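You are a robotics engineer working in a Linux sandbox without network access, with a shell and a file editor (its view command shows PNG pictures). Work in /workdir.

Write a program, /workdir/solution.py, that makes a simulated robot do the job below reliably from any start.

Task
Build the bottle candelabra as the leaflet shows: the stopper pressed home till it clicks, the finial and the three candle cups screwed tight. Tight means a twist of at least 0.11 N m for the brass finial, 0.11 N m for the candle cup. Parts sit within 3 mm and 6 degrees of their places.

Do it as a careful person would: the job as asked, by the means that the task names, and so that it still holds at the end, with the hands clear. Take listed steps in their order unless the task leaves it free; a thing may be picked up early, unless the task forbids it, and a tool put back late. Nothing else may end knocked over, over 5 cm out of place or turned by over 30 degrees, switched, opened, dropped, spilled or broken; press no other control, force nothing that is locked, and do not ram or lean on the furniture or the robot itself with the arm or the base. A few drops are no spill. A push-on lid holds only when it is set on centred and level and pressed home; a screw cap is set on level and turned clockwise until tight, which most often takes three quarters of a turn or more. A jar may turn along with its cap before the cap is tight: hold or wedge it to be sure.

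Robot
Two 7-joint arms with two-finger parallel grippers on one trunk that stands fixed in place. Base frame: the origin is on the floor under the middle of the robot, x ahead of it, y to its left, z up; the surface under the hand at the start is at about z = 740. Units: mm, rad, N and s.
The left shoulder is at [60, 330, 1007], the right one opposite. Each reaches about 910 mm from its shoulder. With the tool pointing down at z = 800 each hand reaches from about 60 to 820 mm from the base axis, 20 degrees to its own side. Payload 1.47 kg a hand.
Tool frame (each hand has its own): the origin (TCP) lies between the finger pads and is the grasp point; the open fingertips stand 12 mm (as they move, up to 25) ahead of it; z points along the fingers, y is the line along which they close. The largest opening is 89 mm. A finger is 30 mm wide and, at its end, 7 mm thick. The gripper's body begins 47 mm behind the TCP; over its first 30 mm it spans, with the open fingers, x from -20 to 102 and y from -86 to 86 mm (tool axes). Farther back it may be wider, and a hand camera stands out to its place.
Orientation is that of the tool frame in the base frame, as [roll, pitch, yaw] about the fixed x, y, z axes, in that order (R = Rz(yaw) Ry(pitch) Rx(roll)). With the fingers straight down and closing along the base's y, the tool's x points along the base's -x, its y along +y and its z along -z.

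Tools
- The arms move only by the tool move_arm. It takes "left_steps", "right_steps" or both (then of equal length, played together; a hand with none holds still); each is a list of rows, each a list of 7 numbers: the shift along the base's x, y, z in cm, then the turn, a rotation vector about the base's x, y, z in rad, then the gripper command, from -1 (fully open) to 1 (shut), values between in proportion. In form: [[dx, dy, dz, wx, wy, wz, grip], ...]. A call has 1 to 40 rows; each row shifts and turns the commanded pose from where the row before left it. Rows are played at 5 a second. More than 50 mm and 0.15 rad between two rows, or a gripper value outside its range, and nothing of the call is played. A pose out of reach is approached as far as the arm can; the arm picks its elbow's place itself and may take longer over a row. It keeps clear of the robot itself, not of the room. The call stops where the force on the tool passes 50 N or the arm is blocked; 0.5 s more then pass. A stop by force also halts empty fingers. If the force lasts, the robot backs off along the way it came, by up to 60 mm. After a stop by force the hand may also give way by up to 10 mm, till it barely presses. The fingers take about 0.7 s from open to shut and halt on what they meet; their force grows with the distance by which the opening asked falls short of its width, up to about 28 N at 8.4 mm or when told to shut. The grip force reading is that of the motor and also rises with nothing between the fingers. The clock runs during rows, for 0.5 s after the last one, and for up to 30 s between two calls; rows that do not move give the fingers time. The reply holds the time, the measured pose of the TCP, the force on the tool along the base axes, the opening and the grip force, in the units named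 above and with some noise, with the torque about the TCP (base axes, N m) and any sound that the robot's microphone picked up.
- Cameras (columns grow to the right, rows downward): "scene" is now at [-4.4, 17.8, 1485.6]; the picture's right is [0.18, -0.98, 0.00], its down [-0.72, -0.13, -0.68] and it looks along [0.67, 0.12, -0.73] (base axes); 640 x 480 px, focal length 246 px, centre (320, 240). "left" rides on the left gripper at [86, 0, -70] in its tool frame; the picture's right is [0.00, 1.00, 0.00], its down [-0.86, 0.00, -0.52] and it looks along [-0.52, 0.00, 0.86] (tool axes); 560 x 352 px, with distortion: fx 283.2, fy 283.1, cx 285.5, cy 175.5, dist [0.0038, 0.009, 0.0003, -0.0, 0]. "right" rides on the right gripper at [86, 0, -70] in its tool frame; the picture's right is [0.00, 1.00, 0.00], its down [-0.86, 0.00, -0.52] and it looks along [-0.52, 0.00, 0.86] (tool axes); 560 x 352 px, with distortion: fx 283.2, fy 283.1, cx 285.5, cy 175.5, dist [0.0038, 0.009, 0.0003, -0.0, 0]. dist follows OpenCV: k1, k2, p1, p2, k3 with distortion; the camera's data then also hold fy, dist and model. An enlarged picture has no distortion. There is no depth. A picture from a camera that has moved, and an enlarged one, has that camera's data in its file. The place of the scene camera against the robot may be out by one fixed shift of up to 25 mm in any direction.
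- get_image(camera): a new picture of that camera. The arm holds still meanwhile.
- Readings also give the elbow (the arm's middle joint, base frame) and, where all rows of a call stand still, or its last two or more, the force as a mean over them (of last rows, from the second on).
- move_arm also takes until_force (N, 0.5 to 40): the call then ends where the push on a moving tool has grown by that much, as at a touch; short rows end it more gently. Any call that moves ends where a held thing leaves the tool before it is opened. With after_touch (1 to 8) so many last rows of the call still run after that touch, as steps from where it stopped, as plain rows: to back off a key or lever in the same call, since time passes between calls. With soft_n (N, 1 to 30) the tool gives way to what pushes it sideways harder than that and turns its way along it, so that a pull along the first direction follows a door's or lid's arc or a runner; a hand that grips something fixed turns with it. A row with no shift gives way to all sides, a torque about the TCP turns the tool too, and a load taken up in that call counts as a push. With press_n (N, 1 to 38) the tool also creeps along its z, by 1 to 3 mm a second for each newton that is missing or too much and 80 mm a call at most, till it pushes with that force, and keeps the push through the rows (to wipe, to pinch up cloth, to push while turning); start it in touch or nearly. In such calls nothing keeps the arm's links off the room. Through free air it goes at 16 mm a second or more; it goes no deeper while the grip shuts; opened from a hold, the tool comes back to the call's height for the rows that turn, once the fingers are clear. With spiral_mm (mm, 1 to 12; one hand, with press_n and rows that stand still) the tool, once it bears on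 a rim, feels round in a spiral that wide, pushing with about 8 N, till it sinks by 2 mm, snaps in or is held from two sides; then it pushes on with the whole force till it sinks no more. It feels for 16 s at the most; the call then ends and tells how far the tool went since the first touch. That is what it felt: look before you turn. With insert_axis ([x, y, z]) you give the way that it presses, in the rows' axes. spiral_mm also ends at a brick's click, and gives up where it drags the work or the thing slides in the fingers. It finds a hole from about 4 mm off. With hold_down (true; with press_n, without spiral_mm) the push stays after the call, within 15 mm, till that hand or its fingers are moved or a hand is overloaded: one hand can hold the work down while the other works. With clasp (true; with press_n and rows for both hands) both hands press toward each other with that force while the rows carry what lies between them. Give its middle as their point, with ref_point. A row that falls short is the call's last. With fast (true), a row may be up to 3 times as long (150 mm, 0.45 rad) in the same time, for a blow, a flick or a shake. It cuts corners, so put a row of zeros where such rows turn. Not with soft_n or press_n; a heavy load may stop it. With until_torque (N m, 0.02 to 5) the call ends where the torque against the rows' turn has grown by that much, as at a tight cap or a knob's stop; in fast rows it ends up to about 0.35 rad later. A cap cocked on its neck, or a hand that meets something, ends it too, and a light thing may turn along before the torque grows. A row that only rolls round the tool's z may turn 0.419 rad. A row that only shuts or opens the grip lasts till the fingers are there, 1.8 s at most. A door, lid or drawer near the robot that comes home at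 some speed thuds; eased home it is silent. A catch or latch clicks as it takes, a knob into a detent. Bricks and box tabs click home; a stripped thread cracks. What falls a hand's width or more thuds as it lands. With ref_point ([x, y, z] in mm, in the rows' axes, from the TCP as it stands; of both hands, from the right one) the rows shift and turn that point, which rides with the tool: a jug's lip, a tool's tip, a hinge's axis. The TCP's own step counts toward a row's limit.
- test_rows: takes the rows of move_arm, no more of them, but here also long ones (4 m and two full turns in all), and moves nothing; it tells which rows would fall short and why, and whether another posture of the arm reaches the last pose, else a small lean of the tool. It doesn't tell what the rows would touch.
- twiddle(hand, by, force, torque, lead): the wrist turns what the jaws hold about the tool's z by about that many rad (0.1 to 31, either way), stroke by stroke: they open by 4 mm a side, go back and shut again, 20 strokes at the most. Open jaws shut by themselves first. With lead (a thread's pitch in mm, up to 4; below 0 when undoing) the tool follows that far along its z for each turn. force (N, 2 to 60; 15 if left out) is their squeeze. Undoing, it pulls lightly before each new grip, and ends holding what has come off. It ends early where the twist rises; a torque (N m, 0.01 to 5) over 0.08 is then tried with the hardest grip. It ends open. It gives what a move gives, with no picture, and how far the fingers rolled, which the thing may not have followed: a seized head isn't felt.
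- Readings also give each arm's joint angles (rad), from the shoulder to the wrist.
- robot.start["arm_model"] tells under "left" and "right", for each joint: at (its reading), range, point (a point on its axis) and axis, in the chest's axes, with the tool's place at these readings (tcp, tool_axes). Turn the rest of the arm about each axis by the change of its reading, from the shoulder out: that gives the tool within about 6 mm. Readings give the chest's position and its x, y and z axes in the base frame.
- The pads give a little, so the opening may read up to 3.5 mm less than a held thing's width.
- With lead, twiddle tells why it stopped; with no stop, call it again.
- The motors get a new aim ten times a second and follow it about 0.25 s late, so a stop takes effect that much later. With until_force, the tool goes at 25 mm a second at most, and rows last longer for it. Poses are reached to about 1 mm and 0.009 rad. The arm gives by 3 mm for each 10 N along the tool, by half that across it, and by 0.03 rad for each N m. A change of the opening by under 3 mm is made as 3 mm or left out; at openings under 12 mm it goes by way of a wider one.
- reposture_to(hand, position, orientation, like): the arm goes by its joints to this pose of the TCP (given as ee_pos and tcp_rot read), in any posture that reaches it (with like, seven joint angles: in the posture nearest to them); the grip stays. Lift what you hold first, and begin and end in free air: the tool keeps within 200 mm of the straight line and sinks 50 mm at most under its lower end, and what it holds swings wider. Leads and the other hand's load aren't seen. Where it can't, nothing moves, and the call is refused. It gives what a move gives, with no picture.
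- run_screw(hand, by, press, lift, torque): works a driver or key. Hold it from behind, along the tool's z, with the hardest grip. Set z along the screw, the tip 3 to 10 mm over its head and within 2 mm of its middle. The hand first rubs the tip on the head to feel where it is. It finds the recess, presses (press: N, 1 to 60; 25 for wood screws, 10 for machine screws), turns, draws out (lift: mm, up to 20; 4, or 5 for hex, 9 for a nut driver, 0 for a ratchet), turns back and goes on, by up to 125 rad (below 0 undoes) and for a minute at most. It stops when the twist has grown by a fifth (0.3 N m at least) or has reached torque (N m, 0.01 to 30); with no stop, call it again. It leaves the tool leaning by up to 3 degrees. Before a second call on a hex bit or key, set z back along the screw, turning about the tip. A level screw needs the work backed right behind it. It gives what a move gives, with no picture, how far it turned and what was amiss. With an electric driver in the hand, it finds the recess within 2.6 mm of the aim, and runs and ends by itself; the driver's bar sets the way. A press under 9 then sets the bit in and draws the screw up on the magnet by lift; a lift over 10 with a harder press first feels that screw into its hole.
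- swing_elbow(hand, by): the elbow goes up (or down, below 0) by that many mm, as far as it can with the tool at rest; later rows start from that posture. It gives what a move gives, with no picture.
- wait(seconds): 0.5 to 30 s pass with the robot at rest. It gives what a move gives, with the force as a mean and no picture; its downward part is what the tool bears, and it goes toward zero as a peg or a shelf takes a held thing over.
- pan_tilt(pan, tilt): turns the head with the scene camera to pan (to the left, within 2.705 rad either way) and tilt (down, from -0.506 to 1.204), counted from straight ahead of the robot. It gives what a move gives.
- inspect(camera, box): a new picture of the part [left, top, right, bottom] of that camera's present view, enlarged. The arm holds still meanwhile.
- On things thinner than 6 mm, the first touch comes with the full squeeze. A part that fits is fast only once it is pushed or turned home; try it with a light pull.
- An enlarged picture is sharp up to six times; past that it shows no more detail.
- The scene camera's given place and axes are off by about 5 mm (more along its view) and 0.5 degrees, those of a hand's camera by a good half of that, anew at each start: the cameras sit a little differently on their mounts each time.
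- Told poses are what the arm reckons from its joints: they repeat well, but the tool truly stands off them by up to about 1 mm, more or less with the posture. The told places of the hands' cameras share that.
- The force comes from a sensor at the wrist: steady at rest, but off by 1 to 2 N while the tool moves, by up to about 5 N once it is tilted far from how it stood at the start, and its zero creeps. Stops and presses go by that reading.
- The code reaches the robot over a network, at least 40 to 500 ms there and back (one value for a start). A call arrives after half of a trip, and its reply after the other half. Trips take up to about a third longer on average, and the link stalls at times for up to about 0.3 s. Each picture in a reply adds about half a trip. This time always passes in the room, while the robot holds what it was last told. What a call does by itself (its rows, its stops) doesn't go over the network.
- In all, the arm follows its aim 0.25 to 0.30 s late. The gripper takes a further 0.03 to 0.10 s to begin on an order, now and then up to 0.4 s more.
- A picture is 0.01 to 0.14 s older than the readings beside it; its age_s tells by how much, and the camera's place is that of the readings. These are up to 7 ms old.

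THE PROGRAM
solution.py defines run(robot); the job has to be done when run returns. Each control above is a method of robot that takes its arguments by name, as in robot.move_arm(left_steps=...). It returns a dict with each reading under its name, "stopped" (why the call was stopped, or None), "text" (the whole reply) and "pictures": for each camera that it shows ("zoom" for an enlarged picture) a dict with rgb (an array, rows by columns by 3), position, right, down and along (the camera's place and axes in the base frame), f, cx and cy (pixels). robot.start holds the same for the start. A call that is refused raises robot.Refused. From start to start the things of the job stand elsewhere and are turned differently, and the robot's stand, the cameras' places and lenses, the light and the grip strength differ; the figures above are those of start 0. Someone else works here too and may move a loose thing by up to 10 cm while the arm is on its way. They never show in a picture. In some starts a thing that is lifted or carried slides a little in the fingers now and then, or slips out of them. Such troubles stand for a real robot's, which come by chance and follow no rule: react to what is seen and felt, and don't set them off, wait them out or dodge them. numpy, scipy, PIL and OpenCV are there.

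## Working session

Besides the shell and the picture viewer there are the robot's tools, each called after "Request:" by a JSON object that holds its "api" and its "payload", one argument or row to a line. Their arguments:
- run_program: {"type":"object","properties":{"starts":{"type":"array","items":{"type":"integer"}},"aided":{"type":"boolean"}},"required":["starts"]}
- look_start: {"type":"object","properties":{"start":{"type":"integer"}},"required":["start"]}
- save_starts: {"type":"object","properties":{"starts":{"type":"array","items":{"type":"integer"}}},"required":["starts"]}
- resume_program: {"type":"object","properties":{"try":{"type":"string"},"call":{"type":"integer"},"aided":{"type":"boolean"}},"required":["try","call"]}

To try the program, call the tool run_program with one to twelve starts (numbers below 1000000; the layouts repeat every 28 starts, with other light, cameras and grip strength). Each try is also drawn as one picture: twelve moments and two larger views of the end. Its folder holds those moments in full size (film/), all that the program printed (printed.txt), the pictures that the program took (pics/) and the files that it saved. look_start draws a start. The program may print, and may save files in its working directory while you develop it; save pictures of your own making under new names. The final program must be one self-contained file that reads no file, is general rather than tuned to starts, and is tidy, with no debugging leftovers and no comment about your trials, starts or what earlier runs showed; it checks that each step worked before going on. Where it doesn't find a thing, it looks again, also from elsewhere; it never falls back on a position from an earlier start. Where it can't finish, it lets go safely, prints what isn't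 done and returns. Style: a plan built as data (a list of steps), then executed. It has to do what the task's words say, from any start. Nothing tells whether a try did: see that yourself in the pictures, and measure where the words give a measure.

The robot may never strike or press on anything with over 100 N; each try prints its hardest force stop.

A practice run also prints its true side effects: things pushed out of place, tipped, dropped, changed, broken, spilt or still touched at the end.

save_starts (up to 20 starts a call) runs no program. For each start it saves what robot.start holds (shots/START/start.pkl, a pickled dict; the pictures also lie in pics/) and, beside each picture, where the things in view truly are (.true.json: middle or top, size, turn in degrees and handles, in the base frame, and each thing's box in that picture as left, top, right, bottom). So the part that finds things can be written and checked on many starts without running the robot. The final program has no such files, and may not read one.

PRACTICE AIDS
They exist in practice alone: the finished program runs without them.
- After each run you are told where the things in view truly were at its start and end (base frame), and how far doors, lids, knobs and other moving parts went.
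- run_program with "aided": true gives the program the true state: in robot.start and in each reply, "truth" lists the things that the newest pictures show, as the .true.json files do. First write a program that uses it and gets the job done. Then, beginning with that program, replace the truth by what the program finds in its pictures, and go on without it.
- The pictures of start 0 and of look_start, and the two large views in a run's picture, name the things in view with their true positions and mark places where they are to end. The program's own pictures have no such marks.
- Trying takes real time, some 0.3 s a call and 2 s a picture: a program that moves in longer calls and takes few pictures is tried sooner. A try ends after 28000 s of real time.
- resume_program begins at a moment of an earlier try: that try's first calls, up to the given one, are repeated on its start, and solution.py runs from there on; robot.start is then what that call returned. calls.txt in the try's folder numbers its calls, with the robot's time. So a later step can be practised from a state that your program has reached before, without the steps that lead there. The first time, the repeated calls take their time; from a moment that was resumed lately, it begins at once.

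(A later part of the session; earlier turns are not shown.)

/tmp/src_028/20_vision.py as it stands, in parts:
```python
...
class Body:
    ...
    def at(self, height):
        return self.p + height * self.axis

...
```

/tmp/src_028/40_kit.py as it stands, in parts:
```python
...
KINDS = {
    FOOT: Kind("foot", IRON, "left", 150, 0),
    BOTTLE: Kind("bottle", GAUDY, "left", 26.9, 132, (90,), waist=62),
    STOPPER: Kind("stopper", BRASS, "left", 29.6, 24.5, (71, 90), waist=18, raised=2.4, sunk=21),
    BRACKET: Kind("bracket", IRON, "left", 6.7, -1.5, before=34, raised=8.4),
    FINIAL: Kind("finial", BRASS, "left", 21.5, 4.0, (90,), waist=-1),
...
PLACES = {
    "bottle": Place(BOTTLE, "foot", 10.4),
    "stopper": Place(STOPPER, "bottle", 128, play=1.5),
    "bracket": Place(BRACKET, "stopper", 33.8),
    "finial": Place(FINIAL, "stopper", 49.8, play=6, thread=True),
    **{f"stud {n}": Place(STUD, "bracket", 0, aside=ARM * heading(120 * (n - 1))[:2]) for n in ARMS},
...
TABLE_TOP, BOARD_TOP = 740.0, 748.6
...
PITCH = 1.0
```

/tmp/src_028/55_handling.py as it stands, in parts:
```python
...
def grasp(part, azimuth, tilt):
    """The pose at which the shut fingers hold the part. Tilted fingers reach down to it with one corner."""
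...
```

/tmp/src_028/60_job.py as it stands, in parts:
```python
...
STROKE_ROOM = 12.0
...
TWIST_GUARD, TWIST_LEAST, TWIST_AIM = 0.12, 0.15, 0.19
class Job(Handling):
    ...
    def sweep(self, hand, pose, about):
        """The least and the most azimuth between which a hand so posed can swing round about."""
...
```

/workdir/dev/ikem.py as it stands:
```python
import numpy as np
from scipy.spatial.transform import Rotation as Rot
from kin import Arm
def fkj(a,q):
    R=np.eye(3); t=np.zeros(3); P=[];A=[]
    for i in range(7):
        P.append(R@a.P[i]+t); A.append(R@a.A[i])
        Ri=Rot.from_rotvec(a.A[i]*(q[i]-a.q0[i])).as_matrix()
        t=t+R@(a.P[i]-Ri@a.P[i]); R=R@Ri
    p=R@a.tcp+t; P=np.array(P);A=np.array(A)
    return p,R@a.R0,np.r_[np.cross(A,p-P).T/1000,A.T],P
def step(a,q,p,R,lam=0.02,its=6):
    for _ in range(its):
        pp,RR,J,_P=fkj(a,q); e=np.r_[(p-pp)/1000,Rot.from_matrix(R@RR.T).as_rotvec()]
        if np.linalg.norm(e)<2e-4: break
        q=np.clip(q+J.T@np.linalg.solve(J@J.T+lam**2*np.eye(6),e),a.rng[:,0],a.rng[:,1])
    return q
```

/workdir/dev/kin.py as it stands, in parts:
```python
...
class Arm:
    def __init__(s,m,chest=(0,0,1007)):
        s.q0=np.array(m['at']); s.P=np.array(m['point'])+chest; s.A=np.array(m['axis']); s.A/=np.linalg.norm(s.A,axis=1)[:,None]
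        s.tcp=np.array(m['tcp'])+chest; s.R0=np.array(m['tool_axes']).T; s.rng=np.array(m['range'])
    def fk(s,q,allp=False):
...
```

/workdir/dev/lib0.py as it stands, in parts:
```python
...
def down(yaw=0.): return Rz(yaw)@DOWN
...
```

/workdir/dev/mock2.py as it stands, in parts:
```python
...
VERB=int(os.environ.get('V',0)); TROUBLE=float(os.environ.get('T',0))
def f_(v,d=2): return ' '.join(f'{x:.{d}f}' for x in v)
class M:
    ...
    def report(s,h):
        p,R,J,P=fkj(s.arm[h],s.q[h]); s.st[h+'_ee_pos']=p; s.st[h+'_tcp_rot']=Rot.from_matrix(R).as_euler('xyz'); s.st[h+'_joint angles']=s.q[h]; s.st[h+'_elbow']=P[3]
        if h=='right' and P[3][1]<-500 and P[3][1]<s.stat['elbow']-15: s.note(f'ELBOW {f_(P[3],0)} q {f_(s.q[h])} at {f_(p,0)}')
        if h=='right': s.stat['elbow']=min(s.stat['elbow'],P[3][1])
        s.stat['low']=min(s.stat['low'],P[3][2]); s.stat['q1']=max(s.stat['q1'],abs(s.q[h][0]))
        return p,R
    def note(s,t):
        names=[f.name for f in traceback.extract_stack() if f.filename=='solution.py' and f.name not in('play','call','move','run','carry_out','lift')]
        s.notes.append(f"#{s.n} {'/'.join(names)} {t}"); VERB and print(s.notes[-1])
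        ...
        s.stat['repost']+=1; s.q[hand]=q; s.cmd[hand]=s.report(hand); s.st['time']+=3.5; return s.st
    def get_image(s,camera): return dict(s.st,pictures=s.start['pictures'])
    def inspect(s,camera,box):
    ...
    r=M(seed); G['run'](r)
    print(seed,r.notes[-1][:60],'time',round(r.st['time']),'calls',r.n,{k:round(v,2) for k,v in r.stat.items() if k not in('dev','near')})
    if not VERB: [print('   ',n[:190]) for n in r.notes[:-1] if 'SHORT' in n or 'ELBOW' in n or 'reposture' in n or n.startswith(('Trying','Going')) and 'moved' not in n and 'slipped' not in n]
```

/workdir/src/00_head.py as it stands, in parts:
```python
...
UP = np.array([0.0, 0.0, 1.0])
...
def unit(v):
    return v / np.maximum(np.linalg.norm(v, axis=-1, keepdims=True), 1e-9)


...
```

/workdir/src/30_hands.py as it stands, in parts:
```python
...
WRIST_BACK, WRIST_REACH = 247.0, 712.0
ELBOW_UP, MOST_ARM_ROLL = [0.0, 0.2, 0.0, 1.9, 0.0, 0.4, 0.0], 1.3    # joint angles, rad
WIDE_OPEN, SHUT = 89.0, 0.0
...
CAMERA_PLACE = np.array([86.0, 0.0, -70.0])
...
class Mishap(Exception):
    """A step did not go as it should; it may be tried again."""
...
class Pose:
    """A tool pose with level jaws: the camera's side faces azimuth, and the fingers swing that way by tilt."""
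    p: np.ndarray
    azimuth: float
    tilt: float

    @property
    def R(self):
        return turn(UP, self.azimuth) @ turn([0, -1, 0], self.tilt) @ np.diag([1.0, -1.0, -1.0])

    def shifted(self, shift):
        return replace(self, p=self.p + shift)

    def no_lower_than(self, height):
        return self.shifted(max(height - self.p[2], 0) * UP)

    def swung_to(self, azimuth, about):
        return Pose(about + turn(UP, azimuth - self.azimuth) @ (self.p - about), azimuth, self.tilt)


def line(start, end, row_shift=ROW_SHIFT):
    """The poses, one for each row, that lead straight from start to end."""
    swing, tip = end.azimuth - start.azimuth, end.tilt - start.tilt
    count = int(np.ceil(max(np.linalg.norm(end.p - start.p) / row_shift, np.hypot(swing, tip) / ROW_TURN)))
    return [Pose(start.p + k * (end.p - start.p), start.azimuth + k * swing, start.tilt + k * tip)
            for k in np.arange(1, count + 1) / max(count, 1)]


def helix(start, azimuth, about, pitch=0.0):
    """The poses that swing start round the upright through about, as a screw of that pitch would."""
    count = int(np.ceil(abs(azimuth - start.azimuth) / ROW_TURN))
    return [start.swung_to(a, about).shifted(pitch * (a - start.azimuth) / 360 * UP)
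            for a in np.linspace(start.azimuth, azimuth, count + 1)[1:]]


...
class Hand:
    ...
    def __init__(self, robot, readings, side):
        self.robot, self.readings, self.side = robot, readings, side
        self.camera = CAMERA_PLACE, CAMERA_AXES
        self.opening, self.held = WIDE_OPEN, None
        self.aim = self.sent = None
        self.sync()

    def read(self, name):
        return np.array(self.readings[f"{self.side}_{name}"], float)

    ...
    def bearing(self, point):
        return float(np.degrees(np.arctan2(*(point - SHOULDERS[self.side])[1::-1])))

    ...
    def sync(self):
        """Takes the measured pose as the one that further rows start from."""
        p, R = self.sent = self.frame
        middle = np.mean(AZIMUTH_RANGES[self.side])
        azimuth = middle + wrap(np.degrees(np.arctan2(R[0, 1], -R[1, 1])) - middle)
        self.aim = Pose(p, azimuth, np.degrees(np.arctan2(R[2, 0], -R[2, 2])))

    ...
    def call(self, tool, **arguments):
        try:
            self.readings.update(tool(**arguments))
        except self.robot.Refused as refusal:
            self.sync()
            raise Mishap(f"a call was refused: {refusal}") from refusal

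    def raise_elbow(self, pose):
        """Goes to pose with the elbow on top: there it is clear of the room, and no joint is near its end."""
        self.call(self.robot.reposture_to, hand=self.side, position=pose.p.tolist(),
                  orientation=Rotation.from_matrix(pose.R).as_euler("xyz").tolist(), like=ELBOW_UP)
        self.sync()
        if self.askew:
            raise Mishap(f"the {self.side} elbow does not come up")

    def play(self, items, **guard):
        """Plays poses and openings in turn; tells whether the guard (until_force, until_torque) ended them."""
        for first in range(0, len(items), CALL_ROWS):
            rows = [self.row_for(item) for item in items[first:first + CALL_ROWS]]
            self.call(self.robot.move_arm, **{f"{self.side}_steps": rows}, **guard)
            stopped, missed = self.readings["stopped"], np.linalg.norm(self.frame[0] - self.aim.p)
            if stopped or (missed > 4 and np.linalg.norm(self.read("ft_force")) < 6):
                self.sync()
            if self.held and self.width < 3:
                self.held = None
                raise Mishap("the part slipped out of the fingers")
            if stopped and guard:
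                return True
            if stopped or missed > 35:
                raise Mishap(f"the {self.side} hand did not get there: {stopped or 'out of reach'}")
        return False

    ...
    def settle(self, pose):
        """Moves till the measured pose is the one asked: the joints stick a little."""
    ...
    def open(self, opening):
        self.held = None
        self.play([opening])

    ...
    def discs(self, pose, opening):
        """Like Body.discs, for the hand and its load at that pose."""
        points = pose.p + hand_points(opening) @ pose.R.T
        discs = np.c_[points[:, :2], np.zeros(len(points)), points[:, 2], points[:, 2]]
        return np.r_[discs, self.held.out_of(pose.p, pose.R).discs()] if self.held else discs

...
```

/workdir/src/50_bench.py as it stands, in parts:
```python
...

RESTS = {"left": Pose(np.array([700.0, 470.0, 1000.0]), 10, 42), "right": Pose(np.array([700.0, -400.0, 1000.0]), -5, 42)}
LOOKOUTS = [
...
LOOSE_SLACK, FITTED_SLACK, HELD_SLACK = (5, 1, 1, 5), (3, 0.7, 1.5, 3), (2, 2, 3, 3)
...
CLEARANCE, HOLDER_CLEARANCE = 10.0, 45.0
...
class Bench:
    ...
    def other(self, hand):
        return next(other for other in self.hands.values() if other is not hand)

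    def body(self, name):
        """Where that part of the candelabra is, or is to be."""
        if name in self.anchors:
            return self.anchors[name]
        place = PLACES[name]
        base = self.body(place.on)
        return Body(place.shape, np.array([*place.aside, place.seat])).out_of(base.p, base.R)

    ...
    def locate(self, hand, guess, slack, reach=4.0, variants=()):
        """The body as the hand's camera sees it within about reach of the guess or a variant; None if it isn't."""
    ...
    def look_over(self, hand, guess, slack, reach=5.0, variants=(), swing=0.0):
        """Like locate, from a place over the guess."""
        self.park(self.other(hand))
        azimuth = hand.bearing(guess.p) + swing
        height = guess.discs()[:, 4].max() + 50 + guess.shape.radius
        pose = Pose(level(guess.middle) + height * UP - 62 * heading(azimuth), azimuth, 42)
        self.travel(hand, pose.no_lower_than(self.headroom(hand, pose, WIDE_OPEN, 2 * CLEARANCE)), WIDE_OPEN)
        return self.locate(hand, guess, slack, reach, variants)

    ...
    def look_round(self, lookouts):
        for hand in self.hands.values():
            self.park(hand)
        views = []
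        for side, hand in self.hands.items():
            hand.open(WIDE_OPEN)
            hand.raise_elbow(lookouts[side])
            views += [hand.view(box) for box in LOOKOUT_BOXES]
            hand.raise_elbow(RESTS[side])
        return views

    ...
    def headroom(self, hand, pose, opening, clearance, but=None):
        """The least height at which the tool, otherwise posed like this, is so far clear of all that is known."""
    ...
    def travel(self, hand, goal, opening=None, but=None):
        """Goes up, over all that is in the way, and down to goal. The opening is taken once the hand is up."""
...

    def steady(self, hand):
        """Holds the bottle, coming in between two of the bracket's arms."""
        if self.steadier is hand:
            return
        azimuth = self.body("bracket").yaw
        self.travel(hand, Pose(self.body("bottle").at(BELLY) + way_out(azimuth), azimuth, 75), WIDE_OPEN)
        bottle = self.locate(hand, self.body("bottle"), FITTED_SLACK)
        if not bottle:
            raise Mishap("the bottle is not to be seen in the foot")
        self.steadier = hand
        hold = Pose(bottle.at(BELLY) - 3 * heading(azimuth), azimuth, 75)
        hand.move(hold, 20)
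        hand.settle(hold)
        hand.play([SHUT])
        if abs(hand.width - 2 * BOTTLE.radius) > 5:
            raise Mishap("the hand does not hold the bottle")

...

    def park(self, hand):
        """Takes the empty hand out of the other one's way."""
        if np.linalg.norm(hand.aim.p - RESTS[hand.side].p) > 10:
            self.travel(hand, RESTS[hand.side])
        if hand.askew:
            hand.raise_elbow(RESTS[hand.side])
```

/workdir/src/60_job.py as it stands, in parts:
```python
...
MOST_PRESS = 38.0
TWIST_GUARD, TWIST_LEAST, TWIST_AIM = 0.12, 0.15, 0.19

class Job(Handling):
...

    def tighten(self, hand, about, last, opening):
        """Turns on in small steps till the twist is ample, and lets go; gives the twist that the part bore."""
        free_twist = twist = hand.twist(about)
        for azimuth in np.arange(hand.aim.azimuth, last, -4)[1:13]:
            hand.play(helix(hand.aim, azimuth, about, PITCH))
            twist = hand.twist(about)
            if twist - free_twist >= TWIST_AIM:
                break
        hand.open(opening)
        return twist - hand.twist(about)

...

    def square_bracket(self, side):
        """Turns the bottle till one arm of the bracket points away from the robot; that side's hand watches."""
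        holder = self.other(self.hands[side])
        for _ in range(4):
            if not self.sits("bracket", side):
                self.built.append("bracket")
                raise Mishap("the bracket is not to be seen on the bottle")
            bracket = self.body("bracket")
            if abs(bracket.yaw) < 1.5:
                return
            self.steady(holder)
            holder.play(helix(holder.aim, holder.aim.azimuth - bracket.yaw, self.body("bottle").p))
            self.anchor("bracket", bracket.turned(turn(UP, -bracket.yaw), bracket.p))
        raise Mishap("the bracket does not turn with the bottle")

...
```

View /workdir/runs/028_start1/film.png

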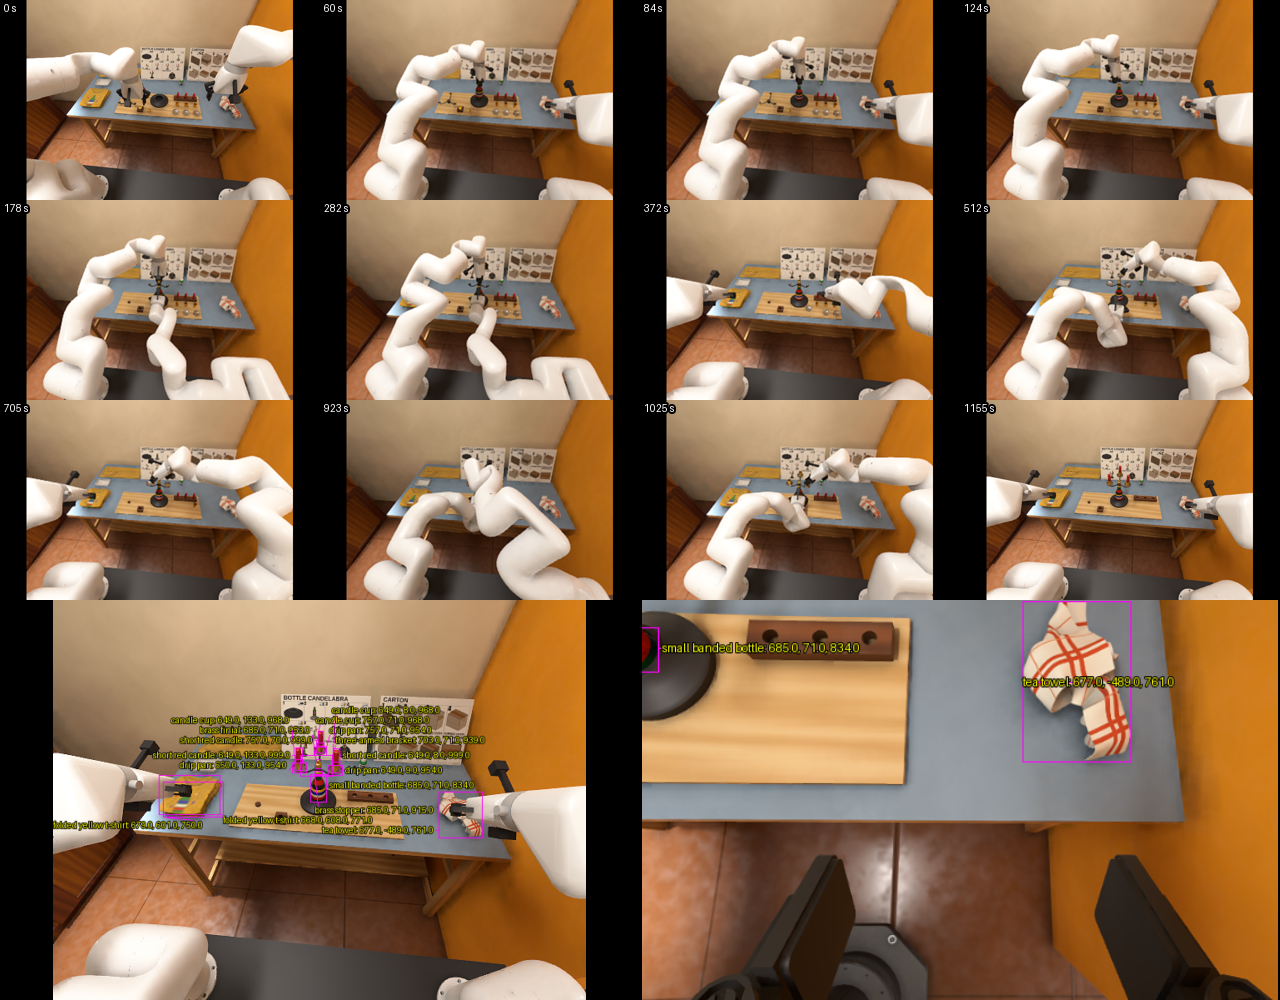

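```bash
cd /workdir && python3 - <<'E'
s=open('dev/mock2.py').read()
s=s.replace("    def get_image(",'''    def swing_elbow(s,hand,by):
        s.n+=1; s.st=dict(s.st,stopped=None); a=s.arm[hand]; q=s.q[hand]; goal=fkj(a,q)[:2]
        for _ in range(300):
            _,_,J,P=fkj(a,q); n=np.linalg.svd(J)[2][-1]*.03
            c=max((step(a,np.clip(q+k*n,a.rng[:,0],a.rng[:,1]),*goal) for k in(1,-1)),key=lambda c:fkj(a,c)[3][3,2]*np.sign(by))
            if (fkj(a,c)[3][3,2]-P[3,2])*np.sign(by)<.05 or (np.minimum(c-a.rng[:,0],a.rng[:,1]-c)<.05).any(): break
            q=c
        if VERB>1: print(f'     swing {f_(s.q[hand])} to {f_(q)}')
        s.stat['swing']=s.stat.get('swing',0)+1; s.q[hand]=q; s.report(hand); s.st['time']+=2; return s.st
    def get_image(''')
s=s.replace("{k:round(v,2) for","{k:round(float(v),2) for")
open('dev/mock2.py','w').write(s)
E
export X='
_t=Handling.take
def take(s,shape):
    h=s.hands[KINDS[shape].side]; s.park(h); h.raise_elbow(RESTS[h.side]); return _t(s,shape)
Handling.take=take
'
V=2 python3 dev/mock2.py 1 2>&1 | cut -c1-150 | grep -v "700 -400\|700 470\|reposture" | sed -n '/pan 1/,$p' &
export X='
_t=Bench.travel
def travel(s,hand,goal,*a,**k):
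    _t(s,hand,goal,*a,**k)
    if goal.tilt<70 and abs(hand.read("joint angles")[2])>.4: hand.call(hand.robot.swing_elbow,hand=hand.side,by=200)
Bench.travel=travel
'
V=2 python3 dev/mock2.py 1 2>&1 | cut -c1-150 | sed -n '/pan 1/,$p' > /tmp/o2; wait; echo; cat /tmp/o2
```

```text
== set pan 1 on its stud
  #87 r12 572 -68 828 az 42 E 247 -355 1237 q -0.35 0.57 0.90 2.34 0.49 -0.32 -0.95
  #90 r23 726 52 1000 az 30 E 241 -231 1222 q 0.49 0.59 0.03 1.46 -0.04 0.36 0.03
== set pan 2 on its stud
  #97 r10 572 -145 828 az 35 E 233 -400 1239 q -0.63 0.57 1.06 2.45 0.57 -0.39 -1.05
  #100 r18 621 110 1000 az 38 E 182 -223 1256 q 0.75 0.40 -0.09 1.75 0.10 0.25 -0.07
== set pan 3 on its stud
  #107 r8 571 -222 828 az 12 E 198 -320 1270 q -0.04 0.31 0.30 2.57 0.21 -0.48 -0.22
  #110 r15 618 -10 1000 az 30 E 139 -256 1284 q 0.95 0.20 -0.43 2.05 0.30 0.18 -0.23
== start cup 1 on its thread
  #117 r13 644 -79 841 az 53 E 265 -368 1220 q -0.37 0.64 0.81 2.05 0.50 0.03 -1.23
  #120 r19 741 36 1012 az 65 E 296 -291 1184 q 0.04 0.78 0.57 1.17 0.14 0.72 -0.85
  #121 l20 560 70 849 az 0 E 23 38 1051 q 1.86 1.34 -1.10 2.44 0.48 -0.58 1.09
== screw cup 1 tight
== start cup 2 on its thread
  #175 l1 682 70 814 az -0 E 138 43 1008 q 1.46 1.49 -1.10 2.01 0.39 -0.56 1.11
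  #176 l7 557 70 849 az -0 E 20 38 1051 q 1.87 1.34 -1.10 2.45 0.48 -0.58 1.09
  #178 r10 642 -145 841 az 2 E 192 -198 1239 q 0.96 0.53 -0.68 2.24 -0.19 -0.22 0.63
  #181 r20 638 97 1012 az 73 E 259 -301 1226 q -0.03 0.60 0.75 1.52 0.16 0.60 -0.88
  #182 l20 560 70 849 az 0 E 4 38 1014 q 1.93 1.49 -1.23 2.47 0.16 -0.54 1.47
== screw cup 2 tight
== start cup 3 on its thread
  #226 l1 682 70 814 az -0 E 124 41 977 q 1.52 1.61 -1.24 2.04 0.14 -0.53 1.48
  #227 l7 557 70 849 az -0 E 0 38 1015 q 1.94 1.49 -1.23 2.48 0.17 -0.54 1.47
  #229 r9 642 -216 841 az 11 E 220 -302 1256 q 0.15 0.40 0.07 2.33 0.10 -0.32 -0.10
  #232 r15 633 -26 1012 az 65 E 241 -421 1225 q -0.72 0.69 1.32 1.85 -0.33 0.52 -0.57
  #233 l20 560 70 849 az 0 E -3 40 993 q 1.96 1.57 -1.31 2.47 -0.03 -0.53 1.70
== screw cup 3 tight
== square the bracket for the candles
  #275 l1 682 70 814 az -0 E 118 42 960 q 1.55 1.69 -1.32 2.04 -0.02 -0.52 1.70
  #276 l7 557 70 849 az -0 E -6 40 993 q 1.97 1.57 -1.31 2.48 -0.03 -0.53 1.70
  #278 r5 633 37 1090 az 33 E 159 -276 1282 q 0.44 0.21 0.14 1.76 -0.06 0.44 0.04
== stand candle 1 in its cup
  #281 r14 723 -85 862 az 66 E 299 -366 1180 q -0.29 0.81 0.69 1.62 0.30 0.44 -1.27
  #284 r17 725 51 1060 az 30 E 233 -239 1231 q 0.47 0.54 0.07 1.36 -0.07 0.50 0.04
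== stand candle 2 in its cup
  #291 r11 720 -144 862 az -14 E 221 -183 1209 q 0.89 0.68 -0.66 1.84 -0.39 0.15 1.09
  #294 r23 620 109 1060 az 38 E 173 -237 1266 q 0.71 0.34 -0.05 1.67 0.03 0.40 -0.02
== stand candle 3 in its cup
  #301 r7 720 -211 862 az 10 E 249 -296 1234 q 0.18 0.52 0.00 2.02 0.02 -0.14 -0.02
  #304 r16 617 -11 1060 az 30 E 134 -291 1293 q 0.43 0.11 0.09 1.98 -0.03 0.33 0.02
== check the candelabra and go clear
  #309 r7 703 39 1101 az 30 E 210 -252 1252 q 0.46 0.43 0.08 1.42 -0.06 0.56 0.04
  #310 r4 600 94 1101 az 38 E 157 -264 1280 q 0.53 0.23 0.15 1.70 -0.07 0.48 0.04
  #311 r6 595 -23 1101 az 30 E 104 -305 1300 q 0.43 -0.01 0.09 1.99 0.00 0.42 -0.00
The candelabra is built.
1 The candelabra is built. time 1041 calls 312 {'elbow': -477.63, 'repost': 19.0, 'q1': 2.01, 'low': 959.55}

== set pan 1 on its stud
  #78 l11 700 470 1000 az 10 E 173 355 1281 q -0.23 0.22 0.02 2.01 0.12 0.18 -0.14
  #79 r12 572 -68 828 az 42 E 243 -349 1241 q -0.31 0.53 0.81 2.36 0.28 -0.31 -0.74
     swing -0.31 0.53 0.81 2.36 0.28 -0.31 -0.74 to -0.10 0.47 0.43 2.34 -0.47 -0.32 -0.01
  #83 r21 726 52 1000 az 30 E 273 -282 1209 q 0.09 0.67 0.56 1.42 -0.66 0.44 0.40
     swing 0.09 0.67 0.56 1.42 -0.66 0.44 0.40 to 0.49 0.59 0.03 1.46 -0.04 0.36 0.03
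== set pan 2 on its stud
  #89 r24 572 -145 828 az 35 E 228 -390 1246 q -0.59 0.52 0.97 2.47 0.36 -0.37 -0.84
     swing -0.59 0.52 0.97 2.47 0.36 -0.37 -0.84 to -0.15 0.39 0.30 2.44 -0.62 -0.39 0.14
  #93 r20 621 110 999 az 38 E 233 -284 1244 q 0.08 0.50 0.65 1.71 -0.71 0.35 0.48
     swing 0.08 0.50 0.65 1.71 -0.71 0.35 0.48 to 0.59 0.40 0.08 1.75 -0.09 0.25 0.06
== set pan 3 on its stud
  #99 r22 571 -222 828 az 12 E 190 -281 1270 q 0.48 0.32 -0.33 2.57 -0.23 -0.48 0.24
  #102 r13 618 -10 999 az 30 E 157 -288 1285 q 0.31 0.19 0.21 2.06 -0.14 0.17 0.11
== start cup 1 on its thread
  #107 r14 644 -79 841 az 53 E 267 -375 1216 q -0.40 0.66 0.83 2.06 0.36 0.02 -1.12
     swing -0.40 0.66 0.83 2.06 0.36 0.02 -1.12 to 0.29 0.48 0.11 1.94 1.34 0.33 -1.79
  #111 r19 741 36 1012 az 65 E 273 -238 1193 q 0.42 0.72 -0.04 1.13 0.70 0.83 -1.10
  #112 l20 560 70 849 az 0 E 29 39 1060 q 1.84 1.30 -1.07 2.43 0.54 -0.60 1.01
== screw cup 1 tight
== start cup 2 on its thread
  #164 l1 682 70 814 az 0 E 142 44 1014 q 1.45 1.46 -1.06 2.00 0.44 -0.57 1.03
  #165 l7 557 70 849 az 0 E 26 39 1060 q 1.85 1.30 -1.07 2.44 0.54 -0.59 1.01
  #166 l15 700 470 1000 az 10 E 171 363 1281 q -0.36 0.22 0.15 2.01 0.02 0.18 -0.07
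  #167 r20 642 -145 841 az 2 E 193 -200 1239 q 0.92 0.52 -0.55 2.23 0.25 -0.22 0.22
     swing 0.92 0.52 -0.55 2.23 0.25 -0.22 0.22 to 0.92 0.52 -0.55 2.23 0.25 -0.22 0.22
  #171 r20 638 97 1012 az 73 E 235 -264 1238 q 0.26 0.51 0.36 1.50 0.51 0.65 -1.08
  #172 l20 560 70 849 az 0 E 7 38 1022 q 1.92 1.46 -1.21 2.47 0.23 -0.54 1.39
== screw cup 2 tight
== start cup 3 on its thread
  #214 l1 682 70 814 az 0 E 126 41 984 q 1.51 1.59 -1.21 2.03 0.19 -0.53 1.40
  #215 l7 557 70 849 az 0 E 3 38 1022 q 1.93 1.46 -1.21 2.48 0.23 -0.54 1.40
  #216 l15 700 470 1000 az 10 E 169 370 1281 q -0.47 0.23 0.25 2.01 -0.07 0.18 -0.00
  #217 r23 642 -216 841 az 11 E 221 -304 1256 q 0.13 0.40 0.10 2.32 0.14 -0.32 -0.14
  #220 r15 633 -26 1012 az 65 E 239 -417 1229 q -0.71 0.67 1.30 1.86 -0.28 0.51 -0.60
     swing -0.71 0.67 1.30 1.86 -0.28 0.51 -0.60 to 0.19 0.26 0.21 1.82 0.75 0.64 -1.27
  #222 l20 560 70 849 az 0 E -3 39 996 q 1.95 1.56 -1.30 2.47 -0.01 -0.53 1.67
== screw cup 3 tight
== square the bracket for the candles
  #264 l1 682 70 814 az 0 E 119 42 962 q 1.54 1.68 -1.31 2.04 0.00 -0.52 1.67
  #265 l7 557 70 849 az 0 E -6 40 996 q 1.96 1.56 -1.30 2.48 -0.01 -0.53 1.67
  #266 l15 700 470 1000 az 10 E 168 376 1280 q -0.55 0.23 0.34 2.01 -0.14 0.18 0.05
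  #267 r5 633 37 1090 az 33 E 155 -269 1283 q 0.57 0.21 -0.01 1.76 0.00 0.44 -0.00
== stand candle 1 in its cup
  #268 r16 723 -85 862 az 66 E 289 -318 1197 q -0.03 0.71 0.36 1.58 0.73 0.54 -1.52
  #271 r17 725 51 1060 az 30 E 220 -215 1230 q 0.68 0.55 -0.21 1.36 0.19 0.51 -0.11
== stand candle 2 in its cup
  #276 r22 720 -144 862 az -14 E 211 -156 1196 q 1.02 0.75 -0.78 1.86 0.02 0.13 0.77
     swing 1.02 0.75 -0.78 1.86 0.02 0.13 0.77 to 0.39 0.57 -0.10 1.76 -1.11 0.36 1.55
  #280 r23 620 109 1060 az 38 E 204 -273 1261 q 0.20 0.39 0.53 1.65 -0.40 0.44 0.26
     swing 0.20 0.39 0.53 1.65 -0.40 0.44 0.26 to 0.58 0.34 0.10 1.67 -0.07 0.40 0.05
== stand candle 3 in its cup
  #286 r23 720 -211 862 az 10 E 249 -295 1234 q 0.18 0.52 0.00 2.02 0.03 -0.14 -0.03
  #289 r16 617 -11 1060 az 30 E 134 -291 1293 q 0.44 0.11 0.08 1.98 -0.02 0.33 0.02
== check the candelabra and go clear
  #294 r5 703 39 1101 az 30 E 210 -251 1252 q 0.46 0.43 0.07 1.42 -0.05 0.56 0.03
  #295 r4 600 94 1101 az 38 E 157 -264 1280 q 0.54 0.23 0.14 1.70 -0.06 0.48 0.04
  #296 r4 595 -23 1101 az 30 E 104 -305 1300 q 0.45 -0.01 0.07 1.99 0.00 0.42 -0.00
  #297 r12 700 -400 1000 az -5 E 167 -330 1285 q 0.10 0.19 -0.20 2.05 0.21 0.17 -0.19
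The candelabra is built.
1 The candelabra is built. time 982 calls 297 {'elbow': -477.63, 'repost': 6.0, 'q1': 2.01, 'low': 962.12, 'swing': 9.0}
```

```bash
cd /workdir && cat > /tmp/ed.py <<'E'
H='/workdir/src/30_hands.py'; B='/workdir/src/50_bench.py'; J='/workdir/src/60_job.py'; G='/workdir/src/55_handling.py'; K='/workdir/src/40_kit.py'; P='/workdir/src/70_plan.py'; V='/workdir/src/20_vision.py'
def sub(f,a,b,n=1):
    s=open(f).read(); assert s.count(a)==n,(f,a,s.count(a)); open(f,'w').write(s.replace(a,b))
def between(f,a,b,new):
    s=open(f).read(); i=s.index(a); j=s.index(b,i); open(f,'w').write(s[:i]+new+s[j:])
E
python3 - <<'E'
exec(open('/tmp/ed.py').read())
sub(H,"ELBOW_UP, MOST_ARM_ROLL = [0.0, 0.2, 0.0, 1.9, 0.0, 0.4, 0.0], 1.3    # joint angles, rad",
"ELBOW_UP = [0.0, 0.2, 0.0, 1.9, 0.0, 0.4, 0.0]      # joint angles, rad\nSOME_ROLL, MOST_ROLL = 0.5, 1.3                     # of the upper arm, rad")
between(H,"    @property\n    def askew","    @property\n    def load",'''    @property
    def roll(self):
        """How far the upper arm is rolled away from having the elbow on top."""
        return abs(self.read("joint angles")[2])

''')
between(H,"    def raise_elbow","    def play",'''    def reposture(self, pose):
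        """Goes to pose with the elbow on top: there it is clear of the room, and no joint is near its end."""
        self.call(self.robot.reposture_to, hand=self.side, position=pose.p.tolist(),
                  orientation=Rotation.from_matrix(pose.R).as_euler("xyz").tolist(), like=ELBOW_UP)
        self.sync()
        if self.roll > MOST_ROLL:
            raise Mishap(f"the {self.side} elbow does not come up")

    def raise_elbow(self):
        """Brings the elbow back on top while the tool stays where it is."""
        if self.roll > SOME_ROLL:
            self.call(self.robot.swing_elbow, hand=self.side, by=200)
            self.sync()

''')
sub(B,"hand.raise_elbow(lookouts","hand.reposture(lookouts")
sub(B,"            hand.raise_elbow(RESTS[side])\n        return views","            hand.reposture(RESTS[side])\n        return views")
between(B,"    def park","XXXX" if 0 else '        if hand.askew','''    def park(self, hand):
        """Takes the hand out of the other one's way."""
        if np.linalg.norm(hand.aim.p - RESTS[hand.side].p) > 10:
            self.travel(hand, RESTS[hand.side])
            hand.reposture(RESTS[hand.side])
''')
sub(B,"        if hand.askew:\n            hand.raise_elbow(RESTS[hand.side])\n","")
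sub(B,"    def steady(self",'''    def approach(self, hand, goal, opening=None, but=None):
        """Like travel, but ends with the elbow on top. If that doesn't come up, the arm sets out anew from its rest."""
        self.travel(hand, goal, opening, but)
        hand.raise_elbow()
        if hand.roll > MOST_ROLL:
            self.park(hand)
            self.travel(hand, goal, opening, but)
            hand.raise_elbow()

    def steady(self''')
sub(B,"self.travel(hand, pose.no_lower","self.approach(hand, pose.no_lower")
sub(G,"self.travel(hand,","self.approach(hand,",2)
sub(J,"self.travel(hand,","self.approach(hand,",3)
sub(J,"hand.raise_elbow(RESTS[side])","hand.reposture(RESTS[side])")
sub(J,"TWIST_GUARD, TWIST_LEAST, TWIST_AIM = 0.12, 0.15, 0.19","TWIST_SNUG, TWIST_TIGHT, TWIST_GUARD = 0.08, 0.15, 0.2\nLAST_STROKE = 24.0")
between(J,"    def tighten","    def square_bracket",'''    def stroke(self, hand, grip, azimuth, about, kind, **guard):
        """Takes hold at grip, turns on to azimuth and lets go.

        Gives the twist that the part bore in the end, and whether the guard ended the stroke.
        """
        hand.play([*helix(grip.swung_to(hand.aim.azimuth, about), grip.azimuth, about), SHUT])
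        if abs(hand.width - kind.width) > 4:
            raise Mishap(f"the fingers missed the {kind.name}")
        stopped = hand.play(helix(hand.aim, azimuth, about, PITCH), **guard)
        borne = hand.twist(about)
        hand.open(kind.width + STROKE_ROOM)
        return borne - hand.twist(about), stopped

    def screw_tight(self, name):
        """Turns the part stroke by stroke while the other hand holds the bottle; a short stroke proves it tight."""
        place = PLACES[name]
        kind = KINDS[place.shape]
        hand, opening = self.hands[kind.side], kind.width + STROKE_ROOM
        part = self.body(name).shifted(place.play * UP)
        if np.linalg.norm(hand.aim.p - part.p) > 60:
            self.approach(hand, grasp(part, hand.bearing(part.p) + kind.swing, kind.tilt), opening + 10)
        self.steady(self.other(hand))
        part = self.locate(hand, part, HELD_SLACK, variants=[self.body(name)])
        if not part:
            raise Mishap(f"the {kind.name} is not to be seen on its stud")
        grip, about = grasp(part, hand.aim.azimuth, kind.tilt), part.at(kind.grip)
        hand.settle(grip)
        hand.open(opening)
        last, first = self.sweep(hand, grip, about)
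        middle = hand.bearing(about) + min(kind.swing, 0)
        turned, snug = 0.0, False
        while turned < 360 * (place.play / PITCH + 2):
            start, end, guard = (middle + LAST_STROKE, middle, {}) if snug else (first, last, {"until_torque": TWIST_GUARD})
            sunk = grip.swung_to(start, about).shifted(-PITCH * turned / 360 * UP)
            twist, stopped = self.stroke(hand, sunk, end, about, kind, **guard)
            if snug and twist >= TWIST_TIGHT:
                return
            turned += start - hand.aim.azimuth
            snug = stopped or twist >= TWIST_SNUG
        raise Mishap(f"the {kind.name} does not get tight")

''')
E
sed -i "s/if 'travel' in names: print/if 'travel' in names: print/; s/f.name not in('play','call','move','run','carry_out','lift')/f.name not in('play','call','move','run','carry_out','lift','approach')/" dev/mock2.py
(python3 dev/mock2.py 1; T=.25 python3 dev/mock2.py 2 3 4 5 6) > /tmp/o1 2>&1 &
T=.25 python3 dev/mock2.py 7 8 9 10 11 12 > /tmp/o2 2>&1; wait; cat /tmp/o1 /tmp/o2 | cut -c1-200
```

```text
1 The candelabra is built. time 1037 calls 359 {'elbow': -477.63, 'repost': 12.0, 'q1': 2.01, 'low': 964.33, 'swing': 9.0}
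2 The candelabra is built. time 1240 calls 418 {'elbow': -439.27, 'repost': 37.0, 'q1': 2.01, 'low': 964.27, 'swing': 13.0}
    #66 set_on/take/choose/survey/admit/look_over/travel SHORT left 5 lim [] q 0.70 0.16 -0.23 2.29 3.00 0.04 -2.96 at 499 123 842
    #67 set_on/take/pick_up/travel SHORT left 284 lim [6, 7] q -0.02 1.50 1.66 1.05 1.60 -1.66 -3.05 at 557 91 825
    #69 set_on/take/pick_up/park/travel SHORT left 263 lim [7] q -0.88 1.18 1.71 1.33 1.46 -1.25 -3.05 at 698 476 1002
    #70 set_on/take/pick_up/park/reposture reposture left dev 156 low 1000 from -0.88 1.18 1.71 1.33 1.46 -1.25 -3.05 to -0.18 0.22 -0.03 2.01 0.15 0.18 -0.17
3 The candelabra is built. time 1303 calls 446 {'elbow': -513.57, 'repost': 42.0, 'q1': 2.01, 'low': 964.25, 'swing': 14.0}
    #132 set_on/line_up SHORT right 35 lim [] q 0.39 1.13 1.26 0.67 1.81 -1.08 -2.73 at 624 112 979
    Trying to set pan 2 on its stud: the right hand did not get there: out of reach.
    #133 recover/put_down/travel SHORT right 43 lim [] q -0.75 1.25 1.49 2.14 1.18 -0.80 -2.16 at 594 -127 825
    Going clear: the right hand did not get there: out of reach.
    #137 recover/park/reposture reposture right dev 128 low 999 from -0.84 1.05 1.60 1.47 1.56 -1.12 -2.30 to -0.09 0.19 -0.01 2.06 0.08 0.17 -0.09
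    #147 set_on/take/choose/survey/admit/look_over/travel SHORT right 4 lim [5, 7] q -0.06 -0.03 0.42 2.54 3.05 0.11 -3.05 at 453 -190 834
    #148 set_on/take/pick_up/travel SHORT right 7 lim [5, 7] q 0.53 0.16 -0.16 2.34 3.05 0.08 -3.04 at 506 -168 828
    #149 set_on/take/pick_up/settle SHORT right 3 lim [5] q 0.56 0.16 -0.19 2.34 3.05 0.09 -3.02 at 506 -167 828
    #150 set_on/take/pick_up/descend SHORT right 1 lim [5] q 0.58 0.29 -0.20 2.36 3.05 0.23 -2.98 at 506 -167 778
    #151 set_on/take/pick_up SHORT right 0 lim [5] q 0.58 0.29 -0.20 2.36 3.05 0.23 -2.98 at 506 -167 778
    #152 set_on/line_up/travel SHORT right 3 lim [7] q 0.63 0.92 0.16 0.62 2.97 -0.88 -3.05 at 620 111 1000
    #153 set_on/line_up SHORT right 30 lim [] q 0.54 1.00 0.57 0.58 2.52 -0.93 -2.91 at 625 112 986
    #154 set_on/line_up/settle SHORT right 63 lim [] q 0.42 1.12 1.22 0.62 1.82 -1.10 -2.78 at 628 103 984
    #155 set_on/line_up/settle SHORT right 128 lim [] q 0.23 1.16 1.37 1.00 1.67 -1.06 -2.52 at 607 107 935
    Trying to set pan 2 on its stud: the right hand did not get there: out of reach.
    #156 recover/put_down/travel SHORT right 109 lim [] q -0.58 1.32 1.60 1.85 1.27 -0.84 -2.34 at 646 -76 881
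    Going clear: the right hand did not get there: out of reach.
4 The candelabra is built. time 1166 calls 403 {'elbow': -448.79, 'repost': 30.0, 'q1': 2.01, 'low': 964.13, 'swing': 13.0}
5 Not done: start cup 3 on its thread; screw cup 3 tight; squa time 1275 calls 425 {'elbow': -448.81, 'repost': 77.0, 'q1': 2.01, 'low': 964.26, 'swing': 13.0}
    Trying to start cup 3 on its thread: the cup cannot be got at.
    Trying to start cup 3 on its thread: the cup cannot be got at.
    Trying to start cup 3 on its thread: the cup cannot be got at.
    Trying to start cup 3 on its thread: the cup cannot be got at.
    Trying to start cup 3 on its thread: the cup cannot be got at.
    Trying to start cup 3 on its thread: the cup cannot be got at.
    Trying to start cup 3 on its thread: the cup cannot be got at.
    Trying to start cup 3 on its thread: the cup cannot be got at.
6 Not done: set pan 3 on its stud; start cup 1 on its thread;  time 778 calls 245 {'elbow': -486.23, 'repost': 51.0, 'q1': 3.05, 'low': 961.72, 'swing': 13.0}
    #143 recover/park/reposture reposture right dev 122 low 1000 from -0.48 0.54 0.63 1.36 2.56 -0.64 -2.75 to -0.09 0.19 -0.01 2.06 0.08 0.17 -0.09
    #154 set_on/take/fetch/pick_up/travel SHORT right 2 lim [5] q 0.45 1.12 0.09 0.70 3.05 -1.32 -1.84 at 559 -72 831
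    #155 set_on/take/fetch/pick_up/descend SHORT right 0 lim [5] q 0.45 1.16 0.09 0.76 3.05 -1.22 -1.84 at 559 -72 781
    #156 set_on/take/fetch/pick_up SHORT right 0 lim [5] q 0.45 1.16 0.09 0.76 3.05 -1.22 -1.84 at 559 -72 781
    #157 set_on/take/fetch SHORT right 0 lim [5] q 0.45 1.12 0.09 0.70 3.05 -1.32 -1.84 at 559 -72 831
    #158 set_on/take/fetch/put_down/travel SHORT right 705 lim [6, 7] q -0.34 1.55 1.67 1.25 1.58 -1.66 -3.05 at 575 -212 804
    #160 set_on/take/fetch/put_down/park/travel SHORT right 681 lim [7] q -0.84 1.03 1.58 1.46 1.57 -1.13 -3.05 at 696 -407 1002
    #161 set_on/take/fetch/put_down/park/reposture reposture right dev 126 low 1000 from -0.84 1.03 1.58 1.46 1.57 -1.13 -3.05 to -0.09 0.19 -0.01 2.06 0.08 0.17 -0.09
    #166 set_on/take/fetch/pick_up/travel SHORT right 183 lim [5] q 1.82 1.33 -1.26 2.33 3.05 0.31 -1.66 at 566 -220 831
    #168 set_on/take/fetch/pick_up/settle SHORT right 6 lim [5] q 1.86 1.45 -1.25 2.33 3.05 0.31 -1.40 at 566 -220 831
    #169 set_on/take/fetch/pick_up/descend SHORT right 1 lim [5] q 1.88 1.65 -1.15 2.27 3.05 0.32 -1.23 at 566 -220 781
    #170 set_on/take/fetch/pick_up SHORT right 0 lim [5] q 1.88 1.65 -1.15 2.27 3.05 0.32 -1.22 at 566 -220 781
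    #211 recover/park/reposture reposture right dev 133 low 1000 from -0.38 0.51 0.44 1.34 2.75 -0.62 -2.88 to -0.09 0.19 -0.01 2.06 0.08 0.17 -0.09
    #240 set_on/take/fetch/pick_up/travel SHORT right 7 lim [5] q -1.94 -1.07 2.40 1.24 3.05 -1.14 -1.32 at 505 -104 835
    #242 set_on/take/fetch/pick_up/park/travel SHORT right 59 lim [1, 3, 5, 7] q -3.05 -0.47 3.05 1.35 3.05 -0.58 -3.05 at 702 -341 1006
    Trying to set pan 3 on its stud: the right hand did not get there: out of reach.
    #243 recover/park/travel SHORT right 118 lim [1, 3, 5, 7] q -3.05 -0.47 3.05 1.35 3.05 -0.58 -3.05 at 702 -341 1006
    Going clear: the right hand did not get there: out of reach.
    #244 recover/park/travel SHORT right 177 lim [1, 3, 5, 7] q -3.05 -0.47 3.05 1.35 3.05 -0.58 -3.05 at 702 -341 1006
    Going clear: the right hand did not get there: out of reach.
    #245 recover/park/travel SHORT right 236 lim [1, 3, 5, 7] q -3.05 -0.47 3.05 1.35 3.05 -0.58 -3.05 at 702 -341 1006
    Going clear: the right hand did not get there: out of reach.
Traceback (most recent call last):
  File "/workdir/dev/mock2.py", line 111, in <module>
    r=M(seed); G['run'](r)
               ~~~~~~~~^^^
  File "solution.py", line 1427, in run
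    def call(**k):
           ^^^^^^^
  File "/workdir/dev/mock2.py", line 107, in co
    def co(job,words,*a): VERB>1 and print('==',words); return _co(job,words,*a)
                                                               ~~~^^^^^^^^^^^^^^
  File "solution.py", line 1411, in carry_out
    def _log(*a):
                ^
  File "solution.py", line 1278, in set_on
    if not clicked:
               ^^^^
  File "solution.py", line 1222, in line_up
    """Counts the part as built if it was seen on its place; tells whether it was."""
  File "solution.py", line 978, in approach
    if hand.askew:
        ^^^^^^^^^^
  File "solution.py", line 1008, in park
    corners = np.array([[x, 0, finger_reach(girth(part))] for x in (-15, 15)]) @ pose.R.T
        ^^^^^^^^^^^^^^^^^^^^^^^^^^^^^^^^^^^
  File "solution.py", line 971, in travel
    self.steadier = None
  File "solution.py", line 615, in play
    return True
  File "solution.py", line 592, in call
    self.sync()
    
  File "/workdir/dev/mock2.py", line 33, in move_arm
    assert np.linalg.norm(r[:3])<=5.0001 and np.linalg.norm(r[3:6])<=.15 and abs(r[6])<=1,r
           ^^^^^^^^^^^^^^^^^^^^^^^^^^^^^^^^^^^^^^^^^^^^^^^^^^^^^^^^^^^^^^^^^^^^^^^^^^^^^^
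AssertionError: [0.0, 0.0, 0.03, -0.133, -0.164, 0.0, 1.0]
```

```bash
cd /workdir && cat > src/28_arm.py <<'E'

# ---------------------------------------------------------------- the arms

ELBOW_UP = [0.0, 0.3, 0.0, 1.8, 0.0, 0.7, 0.0]                      # joint angles, rad
EASY_RANGES = np.array([[-2.1, 2.1], [-1.0, 1.8], [-1.4, 1.4], [0.1, 3.0], [-1.5, 1.5], [-1.5, 2.8], [-3.0, 3.0]])
ELBOW_OUT = 150.0


class Arm:
    """A model of an arm's joints. It follows a way as the robot does, with the least motion of the joints."""

    def __init__(self, model, chest):
        self.zero, self.axes, self.points = np.array(model["at"]), unit(np.array(model["axis"])), chest + model["point"]
        self.tool = chest + model["tcp"], np.transpose(model["tool_axes"])
        self.shoulder = self.points[0]

    def posed(self, angles):
        """The joints' points and axes, and the tool's place and axes."""
        R, shift, joints = np.eye(3), np.zeros(3), []
        spins = Rotation.from_rotvec(self.axes * (angles - self.zero)[:, None]).as_matrix()
        for point, axis, spin in zip(self.points, self.axes, spins):
            joints.append((shift + R @ point, R @ axis))
            R = R @ spin
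            shift = joints[-1][0] - R @ point
        return *np.swapaxes(joints, 0, 1), shift + R @ self.tool[0], R @ self.tool[1]

    def strain(self, angles, poses):
        """Over 1 if on that way a joint leaves its easy range, the elbow swings far out or the tool falls short."""
        worst = 0.0
        for pose in poses:
            for _ in range(4):
                points, axes, p, R = self.posed(angles)
                jacobian = np.c_[np.cross(axes, p - points) / 1000, axes].T
                error = np.r_[(pose.p - p) / 1000, Rotation.from_matrix(pose.R @ R.T).as_rotvec()]
                angles = angles + jacobian.T @ np.linalg.solve(jacobian @ jacobian.T + 4e-4 * np.eye(6), error)
            bent = np.abs(2 * angles - EASY_RANGES.sum(1)) / np.ptp(EASY_RANGES, axis=1)
            out = (abs(points[3, 1]) - abs(self.shoulder[1])) / ELBOW_OUT
            worst = max(worst, *bent, out, 200 * np.linalg.norm(error))
        return worst

E
python3 - <<'E'
exec(open('/tmp/ed.py').read())
sub(H,"ELBOW_UP = [0.0, 0.2, 0.0, 1.9, 0.0, 0.4, 0.0]      # joint angles, rad\n","")
sub(H,'''        self.camera = CAMERA_PLACE''','''        self.arm = Arm(readings["arm_model"][side], np.array(readings["chest position"]))
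        self.camera = CAMERA_PLACE''')
sub(B,'''RESTS = {"left": Pose(np.array([700.0, 470.0, 1000.0]), 10, 42), "right": Pose(np.array([700.0, -400.0, 1000.0]), -5, 42)}''',
'''RESTS = {"left": Pose(np.array([620.0, 480.0, 1000.0]), 10, 15), "right": Pose(np.array([620.0, -400.0, 1000.0]), -5, 15)}''')
between(B,"    def travel","    def approach",'''    def flight(self, hand, stops, opening, but):
        """The poses from the first stop by the others to the last: straight up, over all in the way, straight down."""
        path = stops[:1] + [pose for a, b in zip(stops, stops[1:]) for pose in line(a, b, 12)]
        needs = [max(self.headroom(hand, pose, opening, CLEARANCE, but),
                     pose.p[2] + BOARD_TOP + HOLDER_CLEARANCE - hand.discs(pose, opening)[:, 3].min()) for pose in path]
        heights = np.maximum(maximum_filter1d(needs, 3), [pose.p[2] for pose in path])
        ...

''')
E
cp /tmp/src_028/50_bench.py /tmp/old_bench.py; grep -n "def flight" -A9 src/50_bench.py
```

```text
201:    def flight(self, hand, stops, opening, but):
202-        """The poses from the first stop by the others to the last: straight up, over all in the way, straight down."""
203-        path = stops[:1] + [pose for a, b in zip(stops, stops[1:]) for pose in line(a, b, 12)]
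204-        needs = [max(self.headroom(hand, pose, opening, CLEARANCE, but),
205-                     pose.p[2] + BOARD_TOP + HOLDER_CLEARANCE - hand.discs(pose, opening)[:, 3].min()) for pose in path]
206-        heights = np.maximum(maximum_filter1d(needs, 3), [pose.p[2] for pose in path])
207-        ...
208-
209-    def approach(self, hand, goal, opening=None, but=None):
210-        """Like travel, but ends with the elbow on top. If that doesn't come up, the arm sets out anew from its rest."""
```

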